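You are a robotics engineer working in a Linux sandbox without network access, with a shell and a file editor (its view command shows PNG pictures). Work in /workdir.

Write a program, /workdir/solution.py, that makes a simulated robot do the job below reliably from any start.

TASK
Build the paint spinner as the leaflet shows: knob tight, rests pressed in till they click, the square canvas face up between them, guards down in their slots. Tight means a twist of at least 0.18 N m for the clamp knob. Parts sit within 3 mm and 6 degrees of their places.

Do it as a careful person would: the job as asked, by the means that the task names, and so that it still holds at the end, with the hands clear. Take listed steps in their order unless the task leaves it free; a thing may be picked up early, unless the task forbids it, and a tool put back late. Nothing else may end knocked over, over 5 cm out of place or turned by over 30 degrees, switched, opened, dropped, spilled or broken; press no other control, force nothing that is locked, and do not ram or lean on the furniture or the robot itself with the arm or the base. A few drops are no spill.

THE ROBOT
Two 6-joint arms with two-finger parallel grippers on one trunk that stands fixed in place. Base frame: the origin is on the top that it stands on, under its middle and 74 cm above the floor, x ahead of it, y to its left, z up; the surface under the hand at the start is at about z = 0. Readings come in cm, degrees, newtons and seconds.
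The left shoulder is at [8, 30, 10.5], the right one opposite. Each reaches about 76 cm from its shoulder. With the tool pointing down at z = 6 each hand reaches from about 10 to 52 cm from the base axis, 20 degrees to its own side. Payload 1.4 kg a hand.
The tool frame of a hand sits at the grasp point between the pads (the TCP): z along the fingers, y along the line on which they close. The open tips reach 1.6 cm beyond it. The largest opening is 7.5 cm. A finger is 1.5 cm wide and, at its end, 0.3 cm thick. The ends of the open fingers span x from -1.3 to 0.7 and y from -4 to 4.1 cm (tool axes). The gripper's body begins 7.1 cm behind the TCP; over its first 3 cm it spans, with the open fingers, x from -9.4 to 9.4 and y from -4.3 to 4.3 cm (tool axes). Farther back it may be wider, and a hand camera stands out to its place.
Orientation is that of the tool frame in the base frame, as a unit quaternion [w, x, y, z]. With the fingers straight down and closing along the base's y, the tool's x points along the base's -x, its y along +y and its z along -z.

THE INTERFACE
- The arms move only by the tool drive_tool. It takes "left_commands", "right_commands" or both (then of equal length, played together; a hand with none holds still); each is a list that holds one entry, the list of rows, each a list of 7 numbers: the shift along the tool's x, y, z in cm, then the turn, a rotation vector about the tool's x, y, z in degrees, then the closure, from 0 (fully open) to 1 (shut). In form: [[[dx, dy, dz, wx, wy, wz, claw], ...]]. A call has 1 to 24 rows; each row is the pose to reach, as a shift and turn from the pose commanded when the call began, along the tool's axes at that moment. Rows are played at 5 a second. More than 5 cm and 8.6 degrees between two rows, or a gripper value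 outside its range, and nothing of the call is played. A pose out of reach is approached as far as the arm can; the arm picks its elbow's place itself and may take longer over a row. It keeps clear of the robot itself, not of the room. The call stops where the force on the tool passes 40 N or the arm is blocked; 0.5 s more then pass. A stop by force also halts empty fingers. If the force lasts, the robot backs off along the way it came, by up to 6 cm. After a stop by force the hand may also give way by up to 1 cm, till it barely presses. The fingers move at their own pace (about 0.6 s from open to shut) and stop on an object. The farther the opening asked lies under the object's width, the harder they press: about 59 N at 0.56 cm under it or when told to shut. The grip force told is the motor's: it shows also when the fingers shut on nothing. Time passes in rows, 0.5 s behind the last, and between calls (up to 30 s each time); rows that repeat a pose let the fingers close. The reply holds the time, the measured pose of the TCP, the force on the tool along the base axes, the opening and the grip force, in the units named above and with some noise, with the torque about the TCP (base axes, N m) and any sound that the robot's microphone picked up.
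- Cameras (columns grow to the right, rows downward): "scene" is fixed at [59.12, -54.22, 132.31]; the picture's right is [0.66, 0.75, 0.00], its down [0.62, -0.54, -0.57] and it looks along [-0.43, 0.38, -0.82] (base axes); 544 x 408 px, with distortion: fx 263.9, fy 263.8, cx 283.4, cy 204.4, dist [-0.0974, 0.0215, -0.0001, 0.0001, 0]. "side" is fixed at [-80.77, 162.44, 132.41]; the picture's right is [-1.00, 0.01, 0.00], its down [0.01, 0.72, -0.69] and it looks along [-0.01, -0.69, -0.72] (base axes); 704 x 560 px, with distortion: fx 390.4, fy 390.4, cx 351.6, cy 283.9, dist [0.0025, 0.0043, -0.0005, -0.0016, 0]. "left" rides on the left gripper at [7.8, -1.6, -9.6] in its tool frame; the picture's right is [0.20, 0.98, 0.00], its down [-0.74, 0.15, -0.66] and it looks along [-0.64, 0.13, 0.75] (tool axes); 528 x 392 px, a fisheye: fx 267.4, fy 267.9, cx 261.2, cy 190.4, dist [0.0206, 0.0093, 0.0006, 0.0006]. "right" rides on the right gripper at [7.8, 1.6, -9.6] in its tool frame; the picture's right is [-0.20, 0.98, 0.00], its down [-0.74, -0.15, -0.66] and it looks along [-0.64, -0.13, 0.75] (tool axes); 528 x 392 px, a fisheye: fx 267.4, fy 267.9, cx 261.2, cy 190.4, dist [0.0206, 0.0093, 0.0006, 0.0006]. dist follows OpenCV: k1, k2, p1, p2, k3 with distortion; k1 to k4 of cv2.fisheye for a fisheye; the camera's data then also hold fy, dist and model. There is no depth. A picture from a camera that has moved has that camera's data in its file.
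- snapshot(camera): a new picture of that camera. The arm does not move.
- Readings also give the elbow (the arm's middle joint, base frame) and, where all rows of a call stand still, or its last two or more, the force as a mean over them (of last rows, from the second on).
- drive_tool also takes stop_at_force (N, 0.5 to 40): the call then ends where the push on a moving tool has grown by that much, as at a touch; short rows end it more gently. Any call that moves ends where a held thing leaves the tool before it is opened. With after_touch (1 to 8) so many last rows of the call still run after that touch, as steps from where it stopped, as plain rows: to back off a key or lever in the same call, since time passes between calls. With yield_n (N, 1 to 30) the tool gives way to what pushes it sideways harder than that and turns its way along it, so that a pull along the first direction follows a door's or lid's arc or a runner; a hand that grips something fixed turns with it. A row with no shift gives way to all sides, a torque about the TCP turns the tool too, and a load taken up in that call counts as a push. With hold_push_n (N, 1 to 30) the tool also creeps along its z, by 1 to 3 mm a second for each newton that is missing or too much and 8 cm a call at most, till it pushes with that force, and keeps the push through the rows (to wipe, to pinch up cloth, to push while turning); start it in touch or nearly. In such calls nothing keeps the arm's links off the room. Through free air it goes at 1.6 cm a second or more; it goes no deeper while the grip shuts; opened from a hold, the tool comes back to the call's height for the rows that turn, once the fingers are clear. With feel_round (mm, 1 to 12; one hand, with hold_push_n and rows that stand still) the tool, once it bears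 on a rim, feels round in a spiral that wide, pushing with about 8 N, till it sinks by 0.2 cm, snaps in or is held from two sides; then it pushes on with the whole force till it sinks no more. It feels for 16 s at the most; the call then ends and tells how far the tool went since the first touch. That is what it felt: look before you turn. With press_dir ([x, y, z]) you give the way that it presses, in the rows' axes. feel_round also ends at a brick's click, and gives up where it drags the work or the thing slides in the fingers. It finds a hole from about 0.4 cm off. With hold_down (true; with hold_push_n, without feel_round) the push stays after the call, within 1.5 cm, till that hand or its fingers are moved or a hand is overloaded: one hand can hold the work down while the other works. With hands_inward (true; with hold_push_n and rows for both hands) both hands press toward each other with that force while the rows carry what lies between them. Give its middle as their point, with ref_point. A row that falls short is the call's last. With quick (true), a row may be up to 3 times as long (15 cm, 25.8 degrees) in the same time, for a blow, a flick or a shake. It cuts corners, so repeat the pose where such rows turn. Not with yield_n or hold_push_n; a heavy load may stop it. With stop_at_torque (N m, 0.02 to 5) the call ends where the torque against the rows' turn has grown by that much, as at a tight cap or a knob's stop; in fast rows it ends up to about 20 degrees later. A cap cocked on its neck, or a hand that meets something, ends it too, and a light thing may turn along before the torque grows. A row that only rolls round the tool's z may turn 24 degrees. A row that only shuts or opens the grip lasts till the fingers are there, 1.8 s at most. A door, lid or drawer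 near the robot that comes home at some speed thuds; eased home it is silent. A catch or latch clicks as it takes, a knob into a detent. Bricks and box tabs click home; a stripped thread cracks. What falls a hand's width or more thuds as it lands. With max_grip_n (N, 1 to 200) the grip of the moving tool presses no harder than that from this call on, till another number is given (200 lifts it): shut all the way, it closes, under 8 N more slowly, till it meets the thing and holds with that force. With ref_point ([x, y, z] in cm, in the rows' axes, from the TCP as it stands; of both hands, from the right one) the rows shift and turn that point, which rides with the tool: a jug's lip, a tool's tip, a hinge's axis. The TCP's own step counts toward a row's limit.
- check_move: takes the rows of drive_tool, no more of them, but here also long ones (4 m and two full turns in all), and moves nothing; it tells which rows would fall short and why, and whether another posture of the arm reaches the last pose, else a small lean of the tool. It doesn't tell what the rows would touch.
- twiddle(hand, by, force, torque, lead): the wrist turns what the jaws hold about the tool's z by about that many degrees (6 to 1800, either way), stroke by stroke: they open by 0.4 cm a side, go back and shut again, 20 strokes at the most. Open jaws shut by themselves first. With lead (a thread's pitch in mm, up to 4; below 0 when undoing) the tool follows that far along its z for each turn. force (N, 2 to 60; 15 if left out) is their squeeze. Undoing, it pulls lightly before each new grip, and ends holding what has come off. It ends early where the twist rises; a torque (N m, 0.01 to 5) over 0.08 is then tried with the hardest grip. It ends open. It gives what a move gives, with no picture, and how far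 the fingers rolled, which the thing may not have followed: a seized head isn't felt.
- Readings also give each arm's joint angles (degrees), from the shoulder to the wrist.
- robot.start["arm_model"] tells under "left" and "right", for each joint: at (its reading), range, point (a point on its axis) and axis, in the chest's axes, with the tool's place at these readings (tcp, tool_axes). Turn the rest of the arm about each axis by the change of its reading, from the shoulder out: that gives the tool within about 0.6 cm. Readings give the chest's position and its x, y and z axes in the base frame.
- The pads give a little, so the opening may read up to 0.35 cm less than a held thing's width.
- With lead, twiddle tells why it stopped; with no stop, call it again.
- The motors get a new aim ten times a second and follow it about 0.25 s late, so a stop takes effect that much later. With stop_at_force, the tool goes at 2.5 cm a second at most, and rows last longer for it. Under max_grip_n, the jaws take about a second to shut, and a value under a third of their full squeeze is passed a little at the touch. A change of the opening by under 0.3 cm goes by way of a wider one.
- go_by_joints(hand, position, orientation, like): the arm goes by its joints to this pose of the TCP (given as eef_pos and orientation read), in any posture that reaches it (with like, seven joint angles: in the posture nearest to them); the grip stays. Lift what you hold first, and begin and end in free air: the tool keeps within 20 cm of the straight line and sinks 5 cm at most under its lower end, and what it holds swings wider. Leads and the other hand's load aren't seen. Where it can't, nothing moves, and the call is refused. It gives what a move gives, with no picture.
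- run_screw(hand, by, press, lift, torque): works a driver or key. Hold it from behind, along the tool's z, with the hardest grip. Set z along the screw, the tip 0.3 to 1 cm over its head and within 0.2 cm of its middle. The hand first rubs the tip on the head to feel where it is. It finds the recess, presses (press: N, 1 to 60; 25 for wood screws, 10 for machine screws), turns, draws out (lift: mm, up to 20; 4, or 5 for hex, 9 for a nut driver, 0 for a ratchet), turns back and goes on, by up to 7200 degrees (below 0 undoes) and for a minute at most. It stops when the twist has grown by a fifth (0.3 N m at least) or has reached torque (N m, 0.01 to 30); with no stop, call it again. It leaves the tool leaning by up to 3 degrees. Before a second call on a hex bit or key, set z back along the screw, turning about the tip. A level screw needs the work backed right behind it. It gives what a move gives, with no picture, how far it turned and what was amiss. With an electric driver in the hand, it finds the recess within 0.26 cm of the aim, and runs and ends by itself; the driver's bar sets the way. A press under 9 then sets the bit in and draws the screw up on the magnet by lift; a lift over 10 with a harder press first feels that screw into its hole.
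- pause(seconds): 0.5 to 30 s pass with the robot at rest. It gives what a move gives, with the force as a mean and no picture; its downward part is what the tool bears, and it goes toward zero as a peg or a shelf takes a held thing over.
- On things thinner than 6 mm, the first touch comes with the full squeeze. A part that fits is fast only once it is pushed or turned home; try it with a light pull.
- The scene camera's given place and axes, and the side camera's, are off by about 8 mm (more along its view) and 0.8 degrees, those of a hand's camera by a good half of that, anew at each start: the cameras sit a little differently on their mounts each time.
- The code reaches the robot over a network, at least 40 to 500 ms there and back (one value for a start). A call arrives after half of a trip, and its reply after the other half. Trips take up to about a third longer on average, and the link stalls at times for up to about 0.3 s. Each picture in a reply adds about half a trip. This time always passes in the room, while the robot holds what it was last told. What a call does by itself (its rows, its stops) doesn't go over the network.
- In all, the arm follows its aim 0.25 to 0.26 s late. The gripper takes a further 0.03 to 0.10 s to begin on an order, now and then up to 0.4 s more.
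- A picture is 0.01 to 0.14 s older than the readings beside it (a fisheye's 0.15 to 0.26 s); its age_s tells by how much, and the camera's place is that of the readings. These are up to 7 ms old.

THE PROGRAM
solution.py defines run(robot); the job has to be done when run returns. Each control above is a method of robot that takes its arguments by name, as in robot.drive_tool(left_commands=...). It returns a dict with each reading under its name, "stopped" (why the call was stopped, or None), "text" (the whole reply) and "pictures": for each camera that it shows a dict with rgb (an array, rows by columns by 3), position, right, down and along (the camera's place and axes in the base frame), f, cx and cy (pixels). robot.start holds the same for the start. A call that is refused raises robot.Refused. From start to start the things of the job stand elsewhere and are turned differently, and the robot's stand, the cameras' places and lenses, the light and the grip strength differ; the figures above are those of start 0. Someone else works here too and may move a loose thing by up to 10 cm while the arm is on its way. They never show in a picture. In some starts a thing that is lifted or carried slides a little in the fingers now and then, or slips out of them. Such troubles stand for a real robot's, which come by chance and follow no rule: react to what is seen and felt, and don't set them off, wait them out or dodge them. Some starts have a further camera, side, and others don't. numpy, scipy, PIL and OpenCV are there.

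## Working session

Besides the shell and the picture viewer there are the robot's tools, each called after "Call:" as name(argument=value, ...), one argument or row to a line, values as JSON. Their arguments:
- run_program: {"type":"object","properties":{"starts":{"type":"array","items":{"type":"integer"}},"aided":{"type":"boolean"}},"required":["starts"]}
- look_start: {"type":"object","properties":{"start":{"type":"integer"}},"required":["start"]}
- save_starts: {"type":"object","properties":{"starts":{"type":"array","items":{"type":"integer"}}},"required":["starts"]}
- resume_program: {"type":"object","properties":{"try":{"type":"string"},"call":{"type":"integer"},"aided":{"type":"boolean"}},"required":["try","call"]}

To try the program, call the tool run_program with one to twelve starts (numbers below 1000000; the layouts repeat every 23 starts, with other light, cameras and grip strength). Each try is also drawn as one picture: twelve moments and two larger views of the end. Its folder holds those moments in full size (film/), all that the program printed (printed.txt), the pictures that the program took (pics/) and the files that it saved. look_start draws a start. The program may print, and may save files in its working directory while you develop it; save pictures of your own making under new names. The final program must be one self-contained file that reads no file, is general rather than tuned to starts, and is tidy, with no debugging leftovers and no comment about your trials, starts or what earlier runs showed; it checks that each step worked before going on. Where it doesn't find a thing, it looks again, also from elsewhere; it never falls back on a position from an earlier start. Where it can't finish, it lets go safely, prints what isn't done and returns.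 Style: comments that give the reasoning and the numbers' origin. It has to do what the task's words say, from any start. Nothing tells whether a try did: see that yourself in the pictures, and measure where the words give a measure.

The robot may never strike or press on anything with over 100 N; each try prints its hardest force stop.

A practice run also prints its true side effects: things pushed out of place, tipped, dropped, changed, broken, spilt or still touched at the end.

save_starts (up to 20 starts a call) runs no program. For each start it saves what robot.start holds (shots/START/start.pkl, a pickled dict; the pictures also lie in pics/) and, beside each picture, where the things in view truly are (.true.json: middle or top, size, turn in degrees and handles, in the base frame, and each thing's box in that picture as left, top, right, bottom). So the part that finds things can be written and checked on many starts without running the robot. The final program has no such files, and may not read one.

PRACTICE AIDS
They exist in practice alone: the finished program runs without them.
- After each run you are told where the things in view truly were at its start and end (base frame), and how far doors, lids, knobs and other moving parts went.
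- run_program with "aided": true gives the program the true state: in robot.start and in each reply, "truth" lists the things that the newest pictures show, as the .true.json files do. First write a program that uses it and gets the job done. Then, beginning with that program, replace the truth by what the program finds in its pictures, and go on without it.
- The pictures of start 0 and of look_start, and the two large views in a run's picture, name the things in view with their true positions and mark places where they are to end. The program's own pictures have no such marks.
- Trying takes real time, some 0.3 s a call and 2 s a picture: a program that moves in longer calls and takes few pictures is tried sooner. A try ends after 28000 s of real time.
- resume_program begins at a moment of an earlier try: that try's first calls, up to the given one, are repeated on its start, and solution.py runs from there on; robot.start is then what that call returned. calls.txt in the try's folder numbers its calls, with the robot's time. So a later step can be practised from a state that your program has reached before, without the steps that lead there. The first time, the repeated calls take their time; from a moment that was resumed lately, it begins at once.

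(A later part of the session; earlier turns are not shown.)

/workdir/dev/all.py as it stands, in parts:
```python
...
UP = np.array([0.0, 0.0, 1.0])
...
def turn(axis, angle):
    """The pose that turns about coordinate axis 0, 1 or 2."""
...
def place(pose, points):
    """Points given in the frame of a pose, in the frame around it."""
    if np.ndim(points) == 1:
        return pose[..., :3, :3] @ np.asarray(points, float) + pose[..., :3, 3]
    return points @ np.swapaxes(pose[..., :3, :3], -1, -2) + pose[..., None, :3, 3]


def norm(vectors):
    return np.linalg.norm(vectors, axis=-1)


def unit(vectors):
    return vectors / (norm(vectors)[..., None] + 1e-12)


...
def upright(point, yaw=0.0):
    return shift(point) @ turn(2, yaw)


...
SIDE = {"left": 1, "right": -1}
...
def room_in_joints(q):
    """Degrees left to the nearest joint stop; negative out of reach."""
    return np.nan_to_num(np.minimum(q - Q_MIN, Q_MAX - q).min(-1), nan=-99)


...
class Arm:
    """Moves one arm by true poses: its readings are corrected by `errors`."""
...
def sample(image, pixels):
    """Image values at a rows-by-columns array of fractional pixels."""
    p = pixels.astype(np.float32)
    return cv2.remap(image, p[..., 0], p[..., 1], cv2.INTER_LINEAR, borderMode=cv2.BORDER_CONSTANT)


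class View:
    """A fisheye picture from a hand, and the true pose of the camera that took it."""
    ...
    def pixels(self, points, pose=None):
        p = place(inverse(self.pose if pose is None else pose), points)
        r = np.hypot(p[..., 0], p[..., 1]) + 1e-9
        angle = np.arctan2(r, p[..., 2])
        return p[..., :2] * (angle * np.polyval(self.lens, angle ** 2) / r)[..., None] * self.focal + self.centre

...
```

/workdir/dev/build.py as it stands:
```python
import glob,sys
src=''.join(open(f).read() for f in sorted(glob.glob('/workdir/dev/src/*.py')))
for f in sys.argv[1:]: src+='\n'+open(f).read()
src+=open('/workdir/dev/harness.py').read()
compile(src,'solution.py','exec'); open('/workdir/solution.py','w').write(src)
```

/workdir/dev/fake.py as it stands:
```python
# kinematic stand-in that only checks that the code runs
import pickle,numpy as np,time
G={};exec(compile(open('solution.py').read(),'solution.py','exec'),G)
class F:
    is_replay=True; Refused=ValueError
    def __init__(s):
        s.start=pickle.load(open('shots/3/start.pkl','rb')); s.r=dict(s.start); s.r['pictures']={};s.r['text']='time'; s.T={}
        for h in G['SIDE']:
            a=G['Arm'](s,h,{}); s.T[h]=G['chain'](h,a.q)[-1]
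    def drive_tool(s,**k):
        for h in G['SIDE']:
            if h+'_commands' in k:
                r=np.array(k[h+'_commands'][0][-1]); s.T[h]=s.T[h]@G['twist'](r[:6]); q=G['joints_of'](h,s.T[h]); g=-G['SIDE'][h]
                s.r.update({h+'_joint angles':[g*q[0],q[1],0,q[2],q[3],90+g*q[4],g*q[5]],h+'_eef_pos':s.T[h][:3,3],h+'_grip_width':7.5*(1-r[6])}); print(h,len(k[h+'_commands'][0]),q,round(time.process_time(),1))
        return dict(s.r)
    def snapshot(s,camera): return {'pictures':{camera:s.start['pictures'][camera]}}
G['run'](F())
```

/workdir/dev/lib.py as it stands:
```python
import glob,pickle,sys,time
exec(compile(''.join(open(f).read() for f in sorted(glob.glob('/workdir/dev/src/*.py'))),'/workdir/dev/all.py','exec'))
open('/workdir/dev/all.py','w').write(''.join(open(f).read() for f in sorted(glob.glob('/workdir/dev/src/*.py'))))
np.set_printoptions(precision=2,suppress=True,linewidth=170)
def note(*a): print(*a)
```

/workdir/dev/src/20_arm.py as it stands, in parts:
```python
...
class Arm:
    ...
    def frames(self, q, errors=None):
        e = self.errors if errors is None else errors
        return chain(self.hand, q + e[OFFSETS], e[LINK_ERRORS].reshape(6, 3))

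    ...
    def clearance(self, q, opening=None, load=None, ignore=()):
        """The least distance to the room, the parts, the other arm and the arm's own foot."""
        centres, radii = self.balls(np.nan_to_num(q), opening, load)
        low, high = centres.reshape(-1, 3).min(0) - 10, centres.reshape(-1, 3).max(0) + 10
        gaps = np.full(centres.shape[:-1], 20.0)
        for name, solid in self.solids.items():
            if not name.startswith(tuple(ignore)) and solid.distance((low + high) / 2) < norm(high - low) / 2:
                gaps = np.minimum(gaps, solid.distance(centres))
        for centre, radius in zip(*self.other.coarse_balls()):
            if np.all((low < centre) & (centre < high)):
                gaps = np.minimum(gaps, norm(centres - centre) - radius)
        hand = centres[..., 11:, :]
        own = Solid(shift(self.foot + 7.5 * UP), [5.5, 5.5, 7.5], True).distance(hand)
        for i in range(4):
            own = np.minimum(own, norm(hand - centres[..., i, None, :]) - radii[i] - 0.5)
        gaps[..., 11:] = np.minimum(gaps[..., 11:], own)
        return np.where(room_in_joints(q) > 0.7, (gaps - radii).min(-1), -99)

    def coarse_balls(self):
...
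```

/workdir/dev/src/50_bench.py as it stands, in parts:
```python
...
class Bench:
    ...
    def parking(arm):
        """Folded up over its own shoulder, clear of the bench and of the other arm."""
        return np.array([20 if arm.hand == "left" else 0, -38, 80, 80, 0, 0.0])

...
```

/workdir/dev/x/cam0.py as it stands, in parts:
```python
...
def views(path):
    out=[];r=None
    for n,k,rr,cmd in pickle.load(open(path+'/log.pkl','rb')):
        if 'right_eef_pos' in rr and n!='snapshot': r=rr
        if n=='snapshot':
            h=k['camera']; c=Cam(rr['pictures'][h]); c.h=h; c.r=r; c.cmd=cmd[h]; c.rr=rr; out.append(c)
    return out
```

```bash
cd /workdir && cat >> dev/lib.py <<'E'
class _R: pass
def load_views(path):
    D=pickle.load(open(path+'/views.pkl','rb')); st=pickle.load(open('/workdir/shots/3/start.pkl','rb')); r=_R(); r.start=st
    arms={h:Arm(r,h,{}) for h in SIDE}; V=[]
    for d in D['views']:
        a=arms[d['hand']]; a.errors=d['errors']; a.width=d['width']
        v=View(dict(st['pictures'][d['hand']],rgb=cv2.imdecode(d['rgb'],1)),a,d['q']); v.tag=d['tag']; V.append(v)
    D['V']=V; del D['views']; return D
def mosaic(ims,n,path='/workdir/dev/a.png'):
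    h=max(i.shape[0] for i in ims); w=max(i.shape[1] for i in ims); R=(len(ims)+n-1)//n
    M=np.zeros((R*h,n*w,3),np.uint8)
    for k,i in enumerate(ims): M[k//n*h:k//n*h+i.shape[0],k%n*w:k%n*w+i.shape[1]]=i if i.ndim==3 else i[...,None]
    cv2.imwrite(path,M[...,::-1])
def crop(v,p,half,size,img=None):
    c=v.pixels(np.array(p,float)) if len(p)==3 else np.array(p,float); s=size/(2*half)
    M=np.array([[s,0,size/2-s*c[0]],[0,s,size/2-s*c[1]]]); return cv2.warpAffine(v.rgb if img is None else img,M,(size,size),flags=cv2.INTER_CUBIC),M
def rect(v,p,half,size):
    "upright perspective crop centred on p; half in cm"
    d=unit(p-v.eye); r=unit(np.cross(d,UP)); dn=np.cross(d,r); a=np.linspace(-half,half,size)
    P=p+a[None,:,None]*r+a[:,None,None]*dn; px=v.pixels(P).astype(np.float32)
    def to(X):
        X=np.asarray(X,float)-v.eye; X=X*(norm(p-v.eye)/(X@d))[...,None]; return np.stack([X@r,X@dn],-1)/half*(size-1)/2+(size-1)/2
    return cv2.remap(v.rgb,px[...,0],px[...,1],cv2.INTER_CUBIC),to
E
python3 - <<'E'
import sys; sys.path.insert(0,'dev')
from lib import *
D=load_views('runs/007_start0'); ims=[]
for v in D['V'][D['ns']:]:
    t=D['truth'][v.tag][-1]; c=place(D['W'],np.array(t['centre']))
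    if max(t['size'])<8:
        ims.append(rect(v,c,max(t['size'])*.6+.7,300)[0]); print(v.tag,round(norm(c-v.eye),1),round(np.degrees(np.arcsin(unit(v.eye-c)[2]))))
mosaic(ims,4)
for n,L in D['truth'].items(): print(L[0])
E
```

```text
ball bearing 16.3 77
ball bearing 16.4 54
ball bearing 19.3 39
ball bearing 18.6 33
brass spacer 18.4 68
brass spacer 16.7 51
brass spacer 17.4 38
brass spacer 18.8 22
spinner hub 19.2 79
spinner hub 17.2 59
spinner hub 18.4 38
spinner hub 19.2 33
clamp knob 17.1 79
clamp knob 15.8 55
clamp knob 15.4 36
clamp knob 14.5 24
canvas rest 17.8 79
canvas rest 16.9 52
canvas rest 16.9 42
canvas rest 18.0 25
{'name': 'spinner base', 'centre': [38.9, -19.0, 3.8], 'size': [25.6, 25.6, 7.5], 'yaw': -84.0, 'tilt': 0, 'foot_top_z': [0.0, 7.5]}
{'name': 'ball bearing', 'centre': [50.5, -41.4, 0.4], 'size': [2.6, 2.6, 0.8], 'yaw': -65.0, 'tilt': 0, 'foot_top_z': [0.0, 0.8]}
{'name': 'brass spacer', 'centre': [45.6, -53.3, 0.7], 'size': [1.8, 1.8, 1.4], 'yaw': -131.0, 'tilt': 0, 'foot_top_z': [0.0, 1.4]}
{'name': 'spinner hub', 'centre': [20.3, -24.6, 3.1], 'size': [4.0, 4.0, 6.2], 'yaw': 92.0, 'tilt': 0, 'foot_top_z': [0.0, 6.2]}
{'name': 'black spinner arm', 'centre': [18.3, 7.7, 0.6], 'size': [16.8, 2.6, 1.2], 'yaw': -43.0, 'tilt': 0, 'foot_top_z': [0.0, 1.2]}
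{'name': 'orange spinner arm', 'centre': [13.3, -46.8, 0.6], 'size': [16.8, 2.6, 1.2], 'yaw': -100.0, 'tilt': 0, 'foot_top_z': [0.0, 1.2]}
{'name': 'square canvas', 'centre': [41.7, -43.0, 4.2], 'size': [12.7, 12.7, 1.8], 'yaw': -90.0, 'tilt': 0, 'foot_top_z': [3.3, 5.1]}
{'name': 'splash guard', 'centre': [43.0, 12.8, 7.5], 'size': [21.6, 0.4, 13.0], 'yaw': -26.0, 'tilt': 0, 'foot_top_z': [1.0, 14.0]}
{'name': 'clamp knob', 'centre': [31.3, -51.9, 2.2], 'size': [3.2, 3.2, 1.9], 'yaw': -152.0, 'tilt': 0, 'foot_top_z': [1.2, 3.1]}
{'name': 'canvas rest', 'centre': [21.1, -45.7, 2.2], 'size': [2.8, 2.8, 3.7], 'yaw': 86.0, 'tilt': 0, 'foot_top_z': [0.3, 4.0]}
{'name': 'short frame rail', 'centre': [29.8, 32.5, 0.6], 'size': [16.0, 2.2, 1.2], 'yaw': 0.0, 'tilt': 0, 'foot_top_z': [0.0, 1.2]}
{'name': 'spinner parts board', 'centre': [27.3, -45.8, 0.6], 'size': [17.3, 17.6, 1.2], 'yaw': -94.0, 'tilt': 0, 'foot_top_z': [0.0, 1.2]}
{'name': 'guard stand', 'centre': [40.4, 7.4, 2.0], 'size': [15.0, 12.0, 4.0], 'yaw': -116.0, 'tilt': 0, 'foot_top_z': [0.0, 4.0]}
{'name': 'long divider', 'centre': [34.3, 21.5, 0.5], 'size': [24.3, 1.2, 1.0], 'yaw': 0.0, 'tilt': 0, 'foot_top_z': [0.0, 1.0]}
{'name': 'short divider', 'centre': [41.5, 28.8, 0.5], 'size': [11.5, 1.2, 1.0], 'yaw': -90.0, 'tilt': 0, 'foot_top_z': [0.0, 1.0]}
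```

View /workdir/dev/a.png

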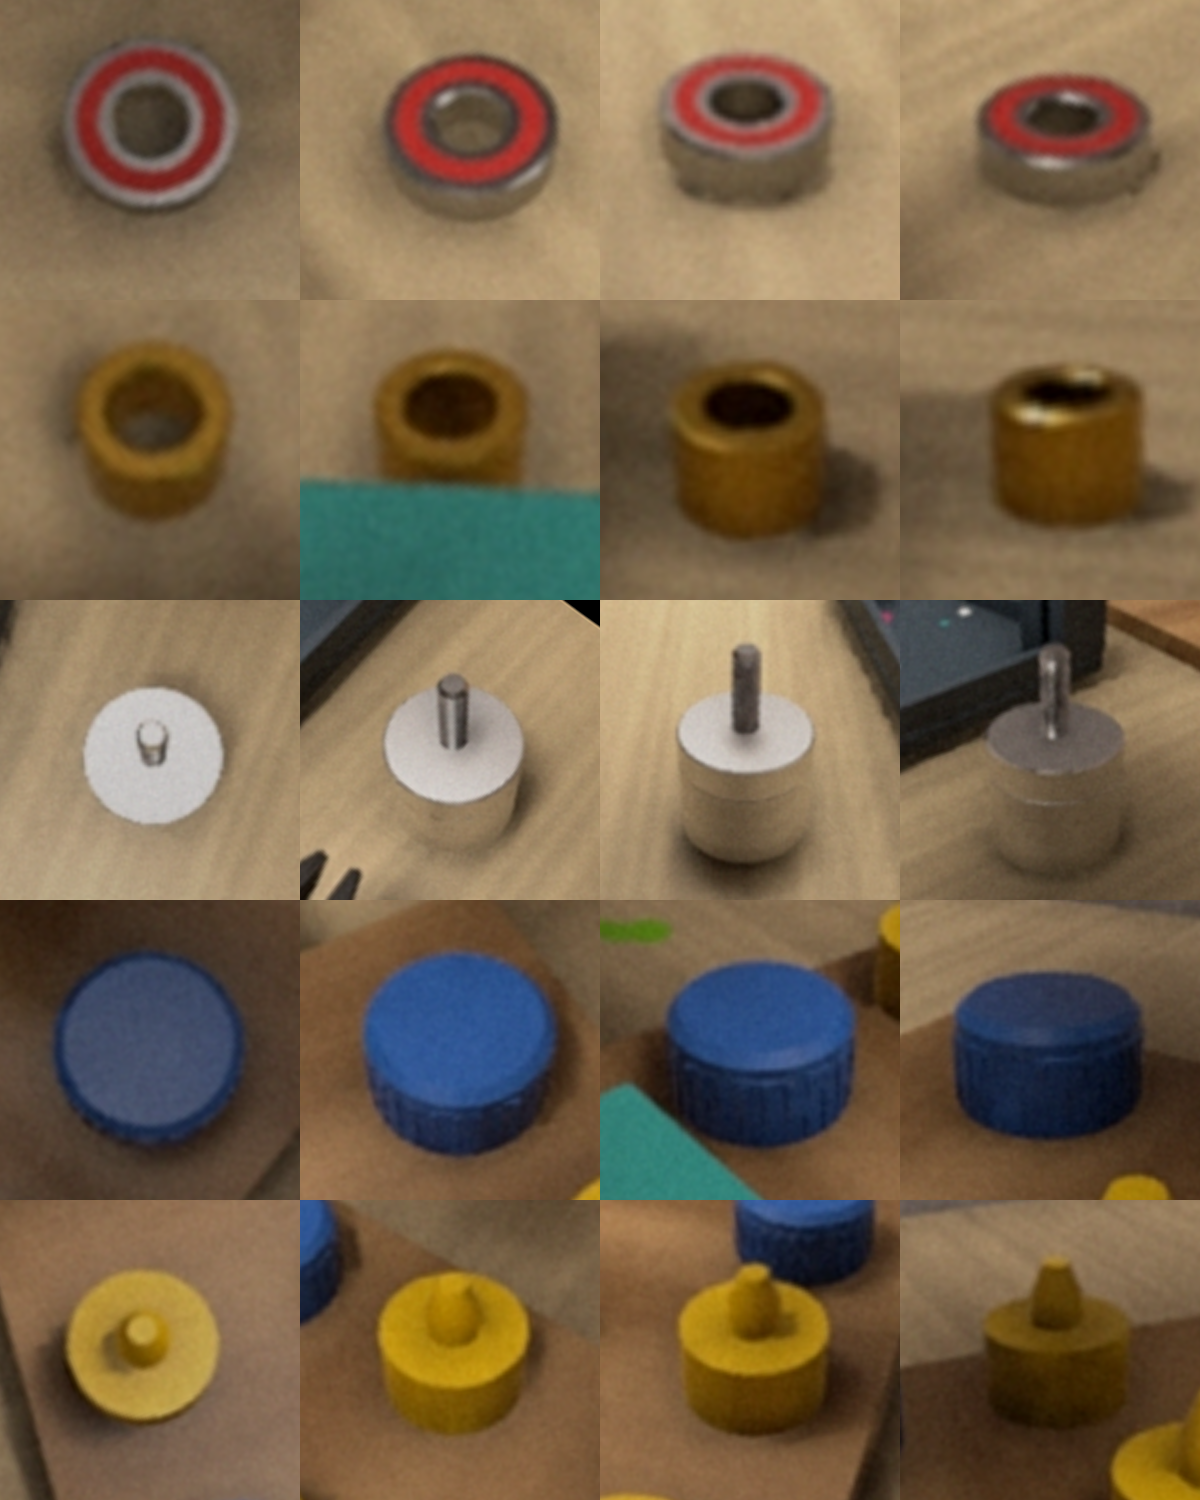

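```bash
cd /workdir && python3 - <<'E'
import sys; sys.path.insert(0,'dev')
from lib import *
D=load_views('runs/007_start0'); ims=[]
for v in D['V'][D['ns']:]:
    t=D['truth'][v.tag][-1]; c=place(D['W'],np.array(t['centre']))
    if max(t['size'])>8:
        ims.append(rect(v,c,{'spl':16,'squ':11}.get(v.tag[:3],9),380)[0]); print(v.tag,round(norm(c-v.eye),1),round(np.degrees(np.arcsin(unit(v.eye-c)[2]))))
mosaic(ims,4)
E
```

```text
black spinner arm 20.0 77
black spinner arm 20.1 54
black spinner arm 20.6 40
black spinner arm 20.6 25
orange spinner arm 20.5 79
orange spinner arm 20.4 54
orange spinner arm 20.8 40
orange spinner arm 20.8 27
square canvas 20.7 80
square canvas 20.1 55
square canvas 20.3 42
square canvas 20.8 27
splash guard 20.2 79
splash guard 20.2 55
splash guard 20.2 41
splash guard 21.0 26
```

View /workdir/dev/a.png

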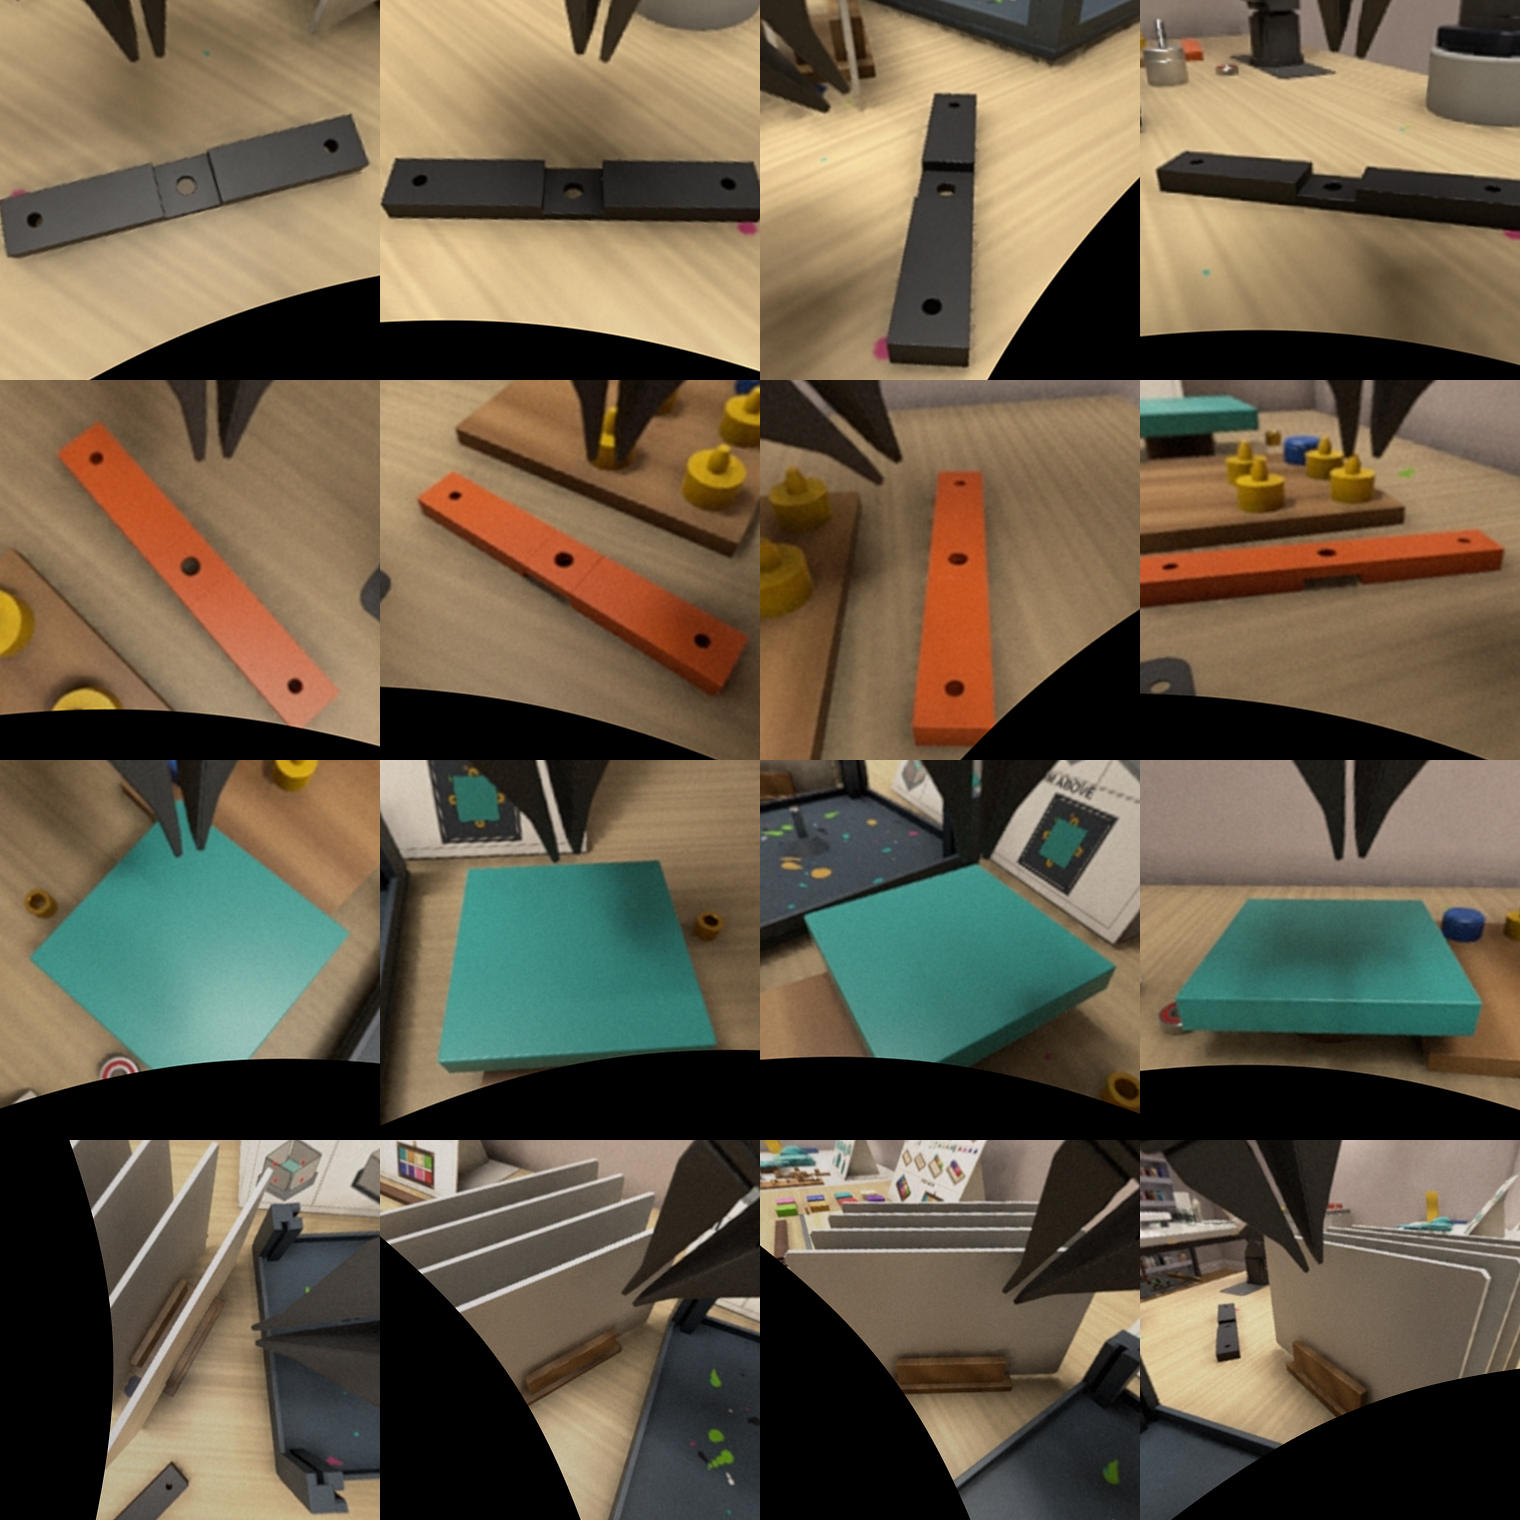

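```bash
cd /workdir && python3 - <<'E'
import sys; sys.path.insert(0,'dev')
from lib import *
D=load_views('runs/007_start0'); 
def fitcirc(name,circles,x0,vis=None,rounds=(4,3,2,1.5)):
    V=[v for v in D['V'] if v.tag==name]; t=D['truth'][name][-1]; F=D['W']@upright([*t['centre'][:2],t['foot_top_z'][0]],t['yaw'])
    a=np.radians(np.arange(0,360,10)); ring=np.c_[np.cos(a),np.sin(a),0*a]
    x=np.r_[x0,np.zeros(2*len(V))]
    def proj(x,k,dr=0):
        return np.vstack([V[k].pixels(place(F,ring*(r+dr)+[cx,0,z]+[*x[len(x0)+2*k:][:2],0])) for cx,z,r,s in circles(x)])
    sg=np.repeat([c[3] for c in circles(x)],36)
    for reach in rounds:
        T=[]
        for k,v in enumerate(V):
            p=proj(x,k); tn=(np.roll(p.reshape(-1,36,2),-1,1)-np.roll(p.reshape(-1,36,2),1,1)).reshape(-1,2); n=unit(np.c_[tn[:,1],-tn[:,0]]); n*=np.sign(((proj(x,k,.01)-p)*n).sum(1))[:,None]
            st=np.arange(-reach,reach+.01,.1); pr=sample(vis(v.rgb.astype(np.float32)),p[:,None]+st[:,None]*n[:,None])
            g=ndimage.gaussian_filter1d(pr,6,order=1,axis=1)*-sg[:,None]
            far=np.tile(place(F,ring)@unit(v.eye-F[:3,3])-F[:3,3]@unit(v.eye-F[:3,3]),len(sg)//36)
            w=np.where(np.abs(sg)==2,far<0,np.where(np.abs(sg)==3,far>0.15,1))
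            T.append((p+n*st[g.argmax(1),None],n,w))
        x=least_squares(lambda x:np.concatenate([((proj(x,k)-f)*n).sum(1)*w for k,(f,n,w) in enumerate(T)]),x,loss='cauchy',f_scale=.3).x
    print(name,x[:len(x0)].round(3).tolist(),x[len(x0):])
fitcirc('ball bearing',lambda x:[(0,.8,x[0],1),(0,.8,x[1],-1)],[1.15,.75],lambda c:c[...,0]-c[...,1],(4,3,2,1.5,1.5))
fitcirc('brass spacer',lambda x:[(0,1.4,x[0],2),(0,0,x[0],3)],[.9],lambda c:-c[...,2])
fitcirc('brass spacer',lambda x:[(0,1.4,x[0],-1)],[.56],lambda c:c[...,0])
fitcirc('spinner hub',lambda x:[(0,3.6,x[0],1)],[2],lambda c:c[...,2]-.8*c[...,0])
fitcirc('clamp knob',lambda x:[(0,x[1],x[0],2),(0,0,x[0],3)],[1.6,1.8],lambda c:c[...,2]-c[...,0],(5,4,3,2,1.5))
fitcirc('canvas rest',lambda x:[(0,x[1],x[0],2),(0,.9,x[0],3)],[1.4,2.4],lambda c:c[...,1]-1.5*c[...,2],(5,4,3,2,1.5))
fitcirc('orange spinner arm',lambda x:[(0,1.2,x[0],-1),(x[2],1.2,x[1],-1),(-x[2],1.2,x[1],-1)],[.45,.35,6.9],lambda c:c[...,0],(5,4,3,2,1.5))
fitcirc('black spinner arm',lambda x:[(x[1],1.2,x[0],-1),(-x[1],1.2,x[0],-1)],[.35,6.9],lambda c:c[...,0],(5,4,3,2,1.5))
ims=[]
for name,prof in (('spinner hub',[(2,0),(2,3.6),(.4,3.6),(.4,6.05),(.28,6.2)]),('canvas rest',[(1.4,.9),(1.4,2.4),(.48,2.4),(.48,2.9),(.25,3.7)]),('clamp knob',[(1.6,0),(1.6,1.7),(1.35,1.9)])):
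    t=D['truth'][name][-1]; F=D['W']@upright([*t['centre'][:2],t['foot_top_z'][0]],t['yaw'])
    for v in [v for v in D['V'] if v.tag==name][1:]:
        im,to=rect(v,place(D['W'],np.array(t['centre'])),max(t['size'])*.6+.3,400)
        a=np.radians(np.arange(0,360,10)); ring=np.c_[np.cos(a),np.sin(a),0*a]
        for r,z in prof:
            for p in to(place(F,ring*r+z*UP)): cv2.circle(im,tuple(p.round().astype(int)),1,(0,255,0),-1)
        ims.append(im)
mosaic(ims,3)
E
```

```text
ball bearing [1.105, 0.767] [-0.02  0.37 -0.07  0.41 -0.14  0.16 -0.41 -0.13]
brass spacer [0.871] [0.22 0.06 0.09 0.07 0.01 0.01 0.02 0.27]
brass spacer [0.533] [ 0.19  0.08  0.07  0.05  0.02 -0.04  0.09  0.16]
spinner hub [2.002] [ 0.18  0.17 -0.08  0.07  0.38  0.1  -0.13  0.06]
clamp knob [1.545, 1.82] [-0.01 -0.02  0.15  0.05  0.18 -0.16 -0.05  0.18]
canvas rest [1.398, 2.503] [-0.11  0.07 -0.11  0.02 -0.05 -0.07  0.01  0.14]
orange spinner arm [0.435, 0.308, 7.079] [ 0.02 -0.05 -0.33 -0.04  0.1  -0.36  0.    0.65]
black spinner arm [0.329, 7.088] [-0.1   0.33 -0.12 -0.08  0.13  0.26  0.04 -0.4 ]
```

View /workdir/dev/a.png

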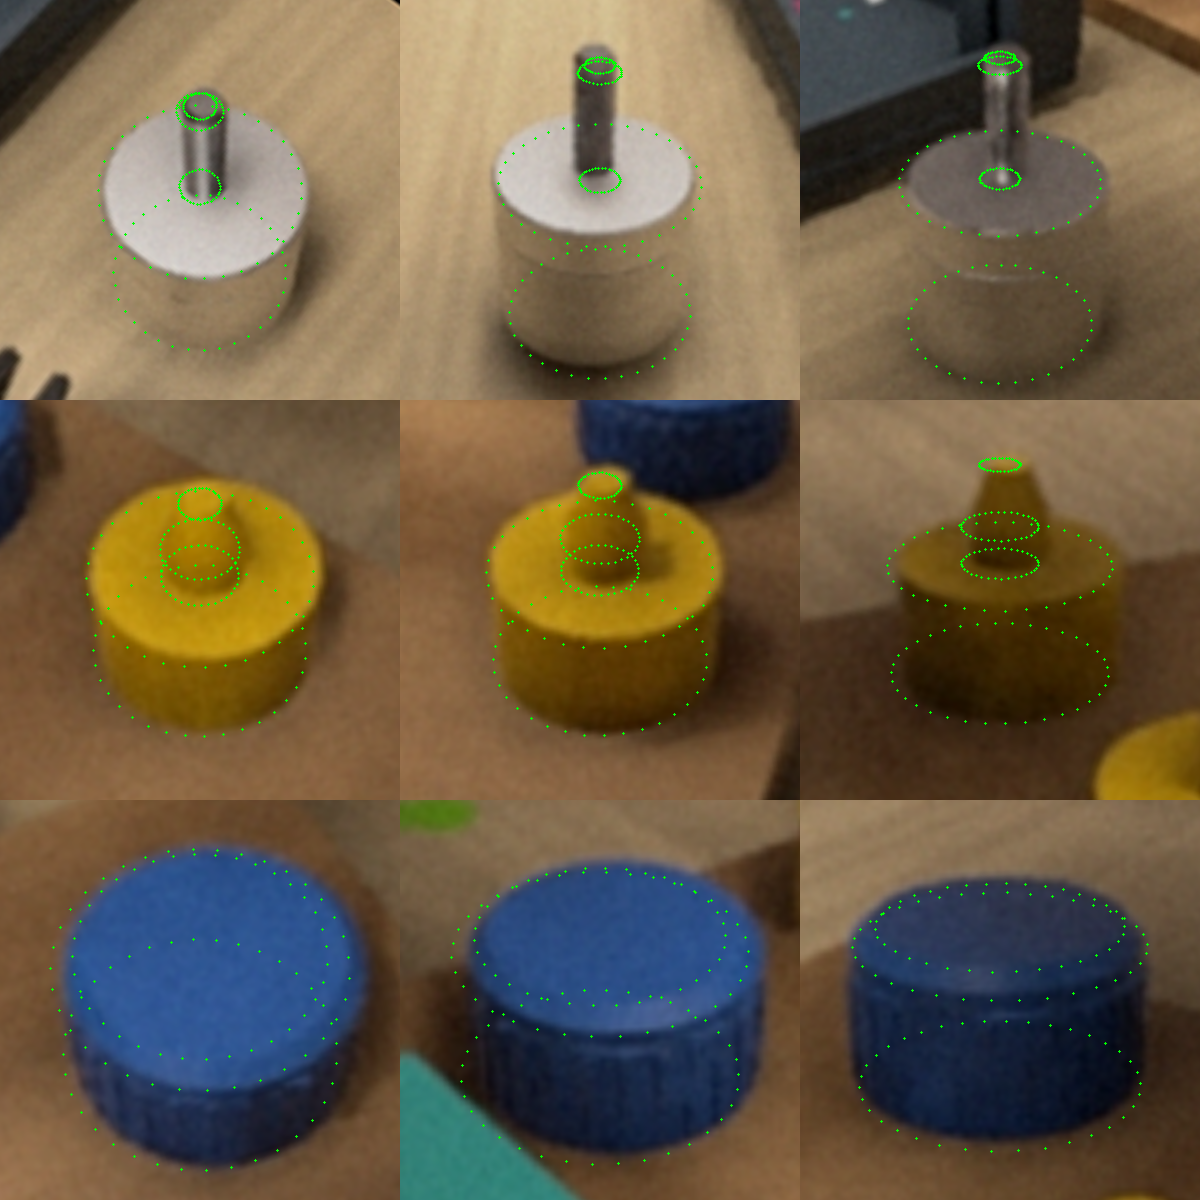

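```bash
cd /workdir && python3 - <<'E'
import re
p='dev/src/20_arm.py'; s=open(p).read()
s=s.replace("""        return np.where(room_in_joints(q) > 0.7, (gaps - radii).min(-1), -99)
""","""        # With the wrist over the shoulder's axis, the robot may swing the whole arm round.
        wrist = place(turn(2, -q[..., 0]), self.frames(q)[5][..., None, :3, 3] - self.foot)
        return np.where((room_in_joints(q) > 0.7) & (wrist[..., 0, 0] > 10), (gaps - radii).min(-1), -99)
""")
open(p,'w').write(s)
p='dev/src/50_bench.py'; s=open(p).read()
s=s.replace("np.array([20 if arm.hand == \"left\" else 0, -38, 80, 80, 0, 0.0])","np.array([25 if arm.hand == \"left\" else 0, -25, 90, 80, 0, 0.0])")
open(p,'w').write(s)
E
echo "CLOSE=False" > dev/x/noclose.py; python3 dev/build.py dev/x/e4.py dev/x/noclose.py && python3 dev/fake.py 2>&1 | head -8
```

```text
left 8 [-0.45  4.82 80.57 70.16 -0.45 -0.52] 0.5
left 7 [ 25.1  -25.18  90.15  80.42  -0.45  -0.02] 0.6
right 8 [ 0.46  4.7  80.69 70.15  0.39  1.31] 0.6
right 12 [  0.1  -25.18  90.15  79.58   0.45  -0.45] 0.8
[6 0s] left [ 0.26  0.06  0.03  0.1   0.06 -0.54]
[6 0s] right [ 0.36  0.35  0.82 -0.13  0.61  0.03]
right 20 [ 18.05  -5.3   84.77  53.08 -40.26  -7.45] 8.6
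right 18 [ 48.53   1.25  88.83  77.65  38.24 -64.13] 8.6
```

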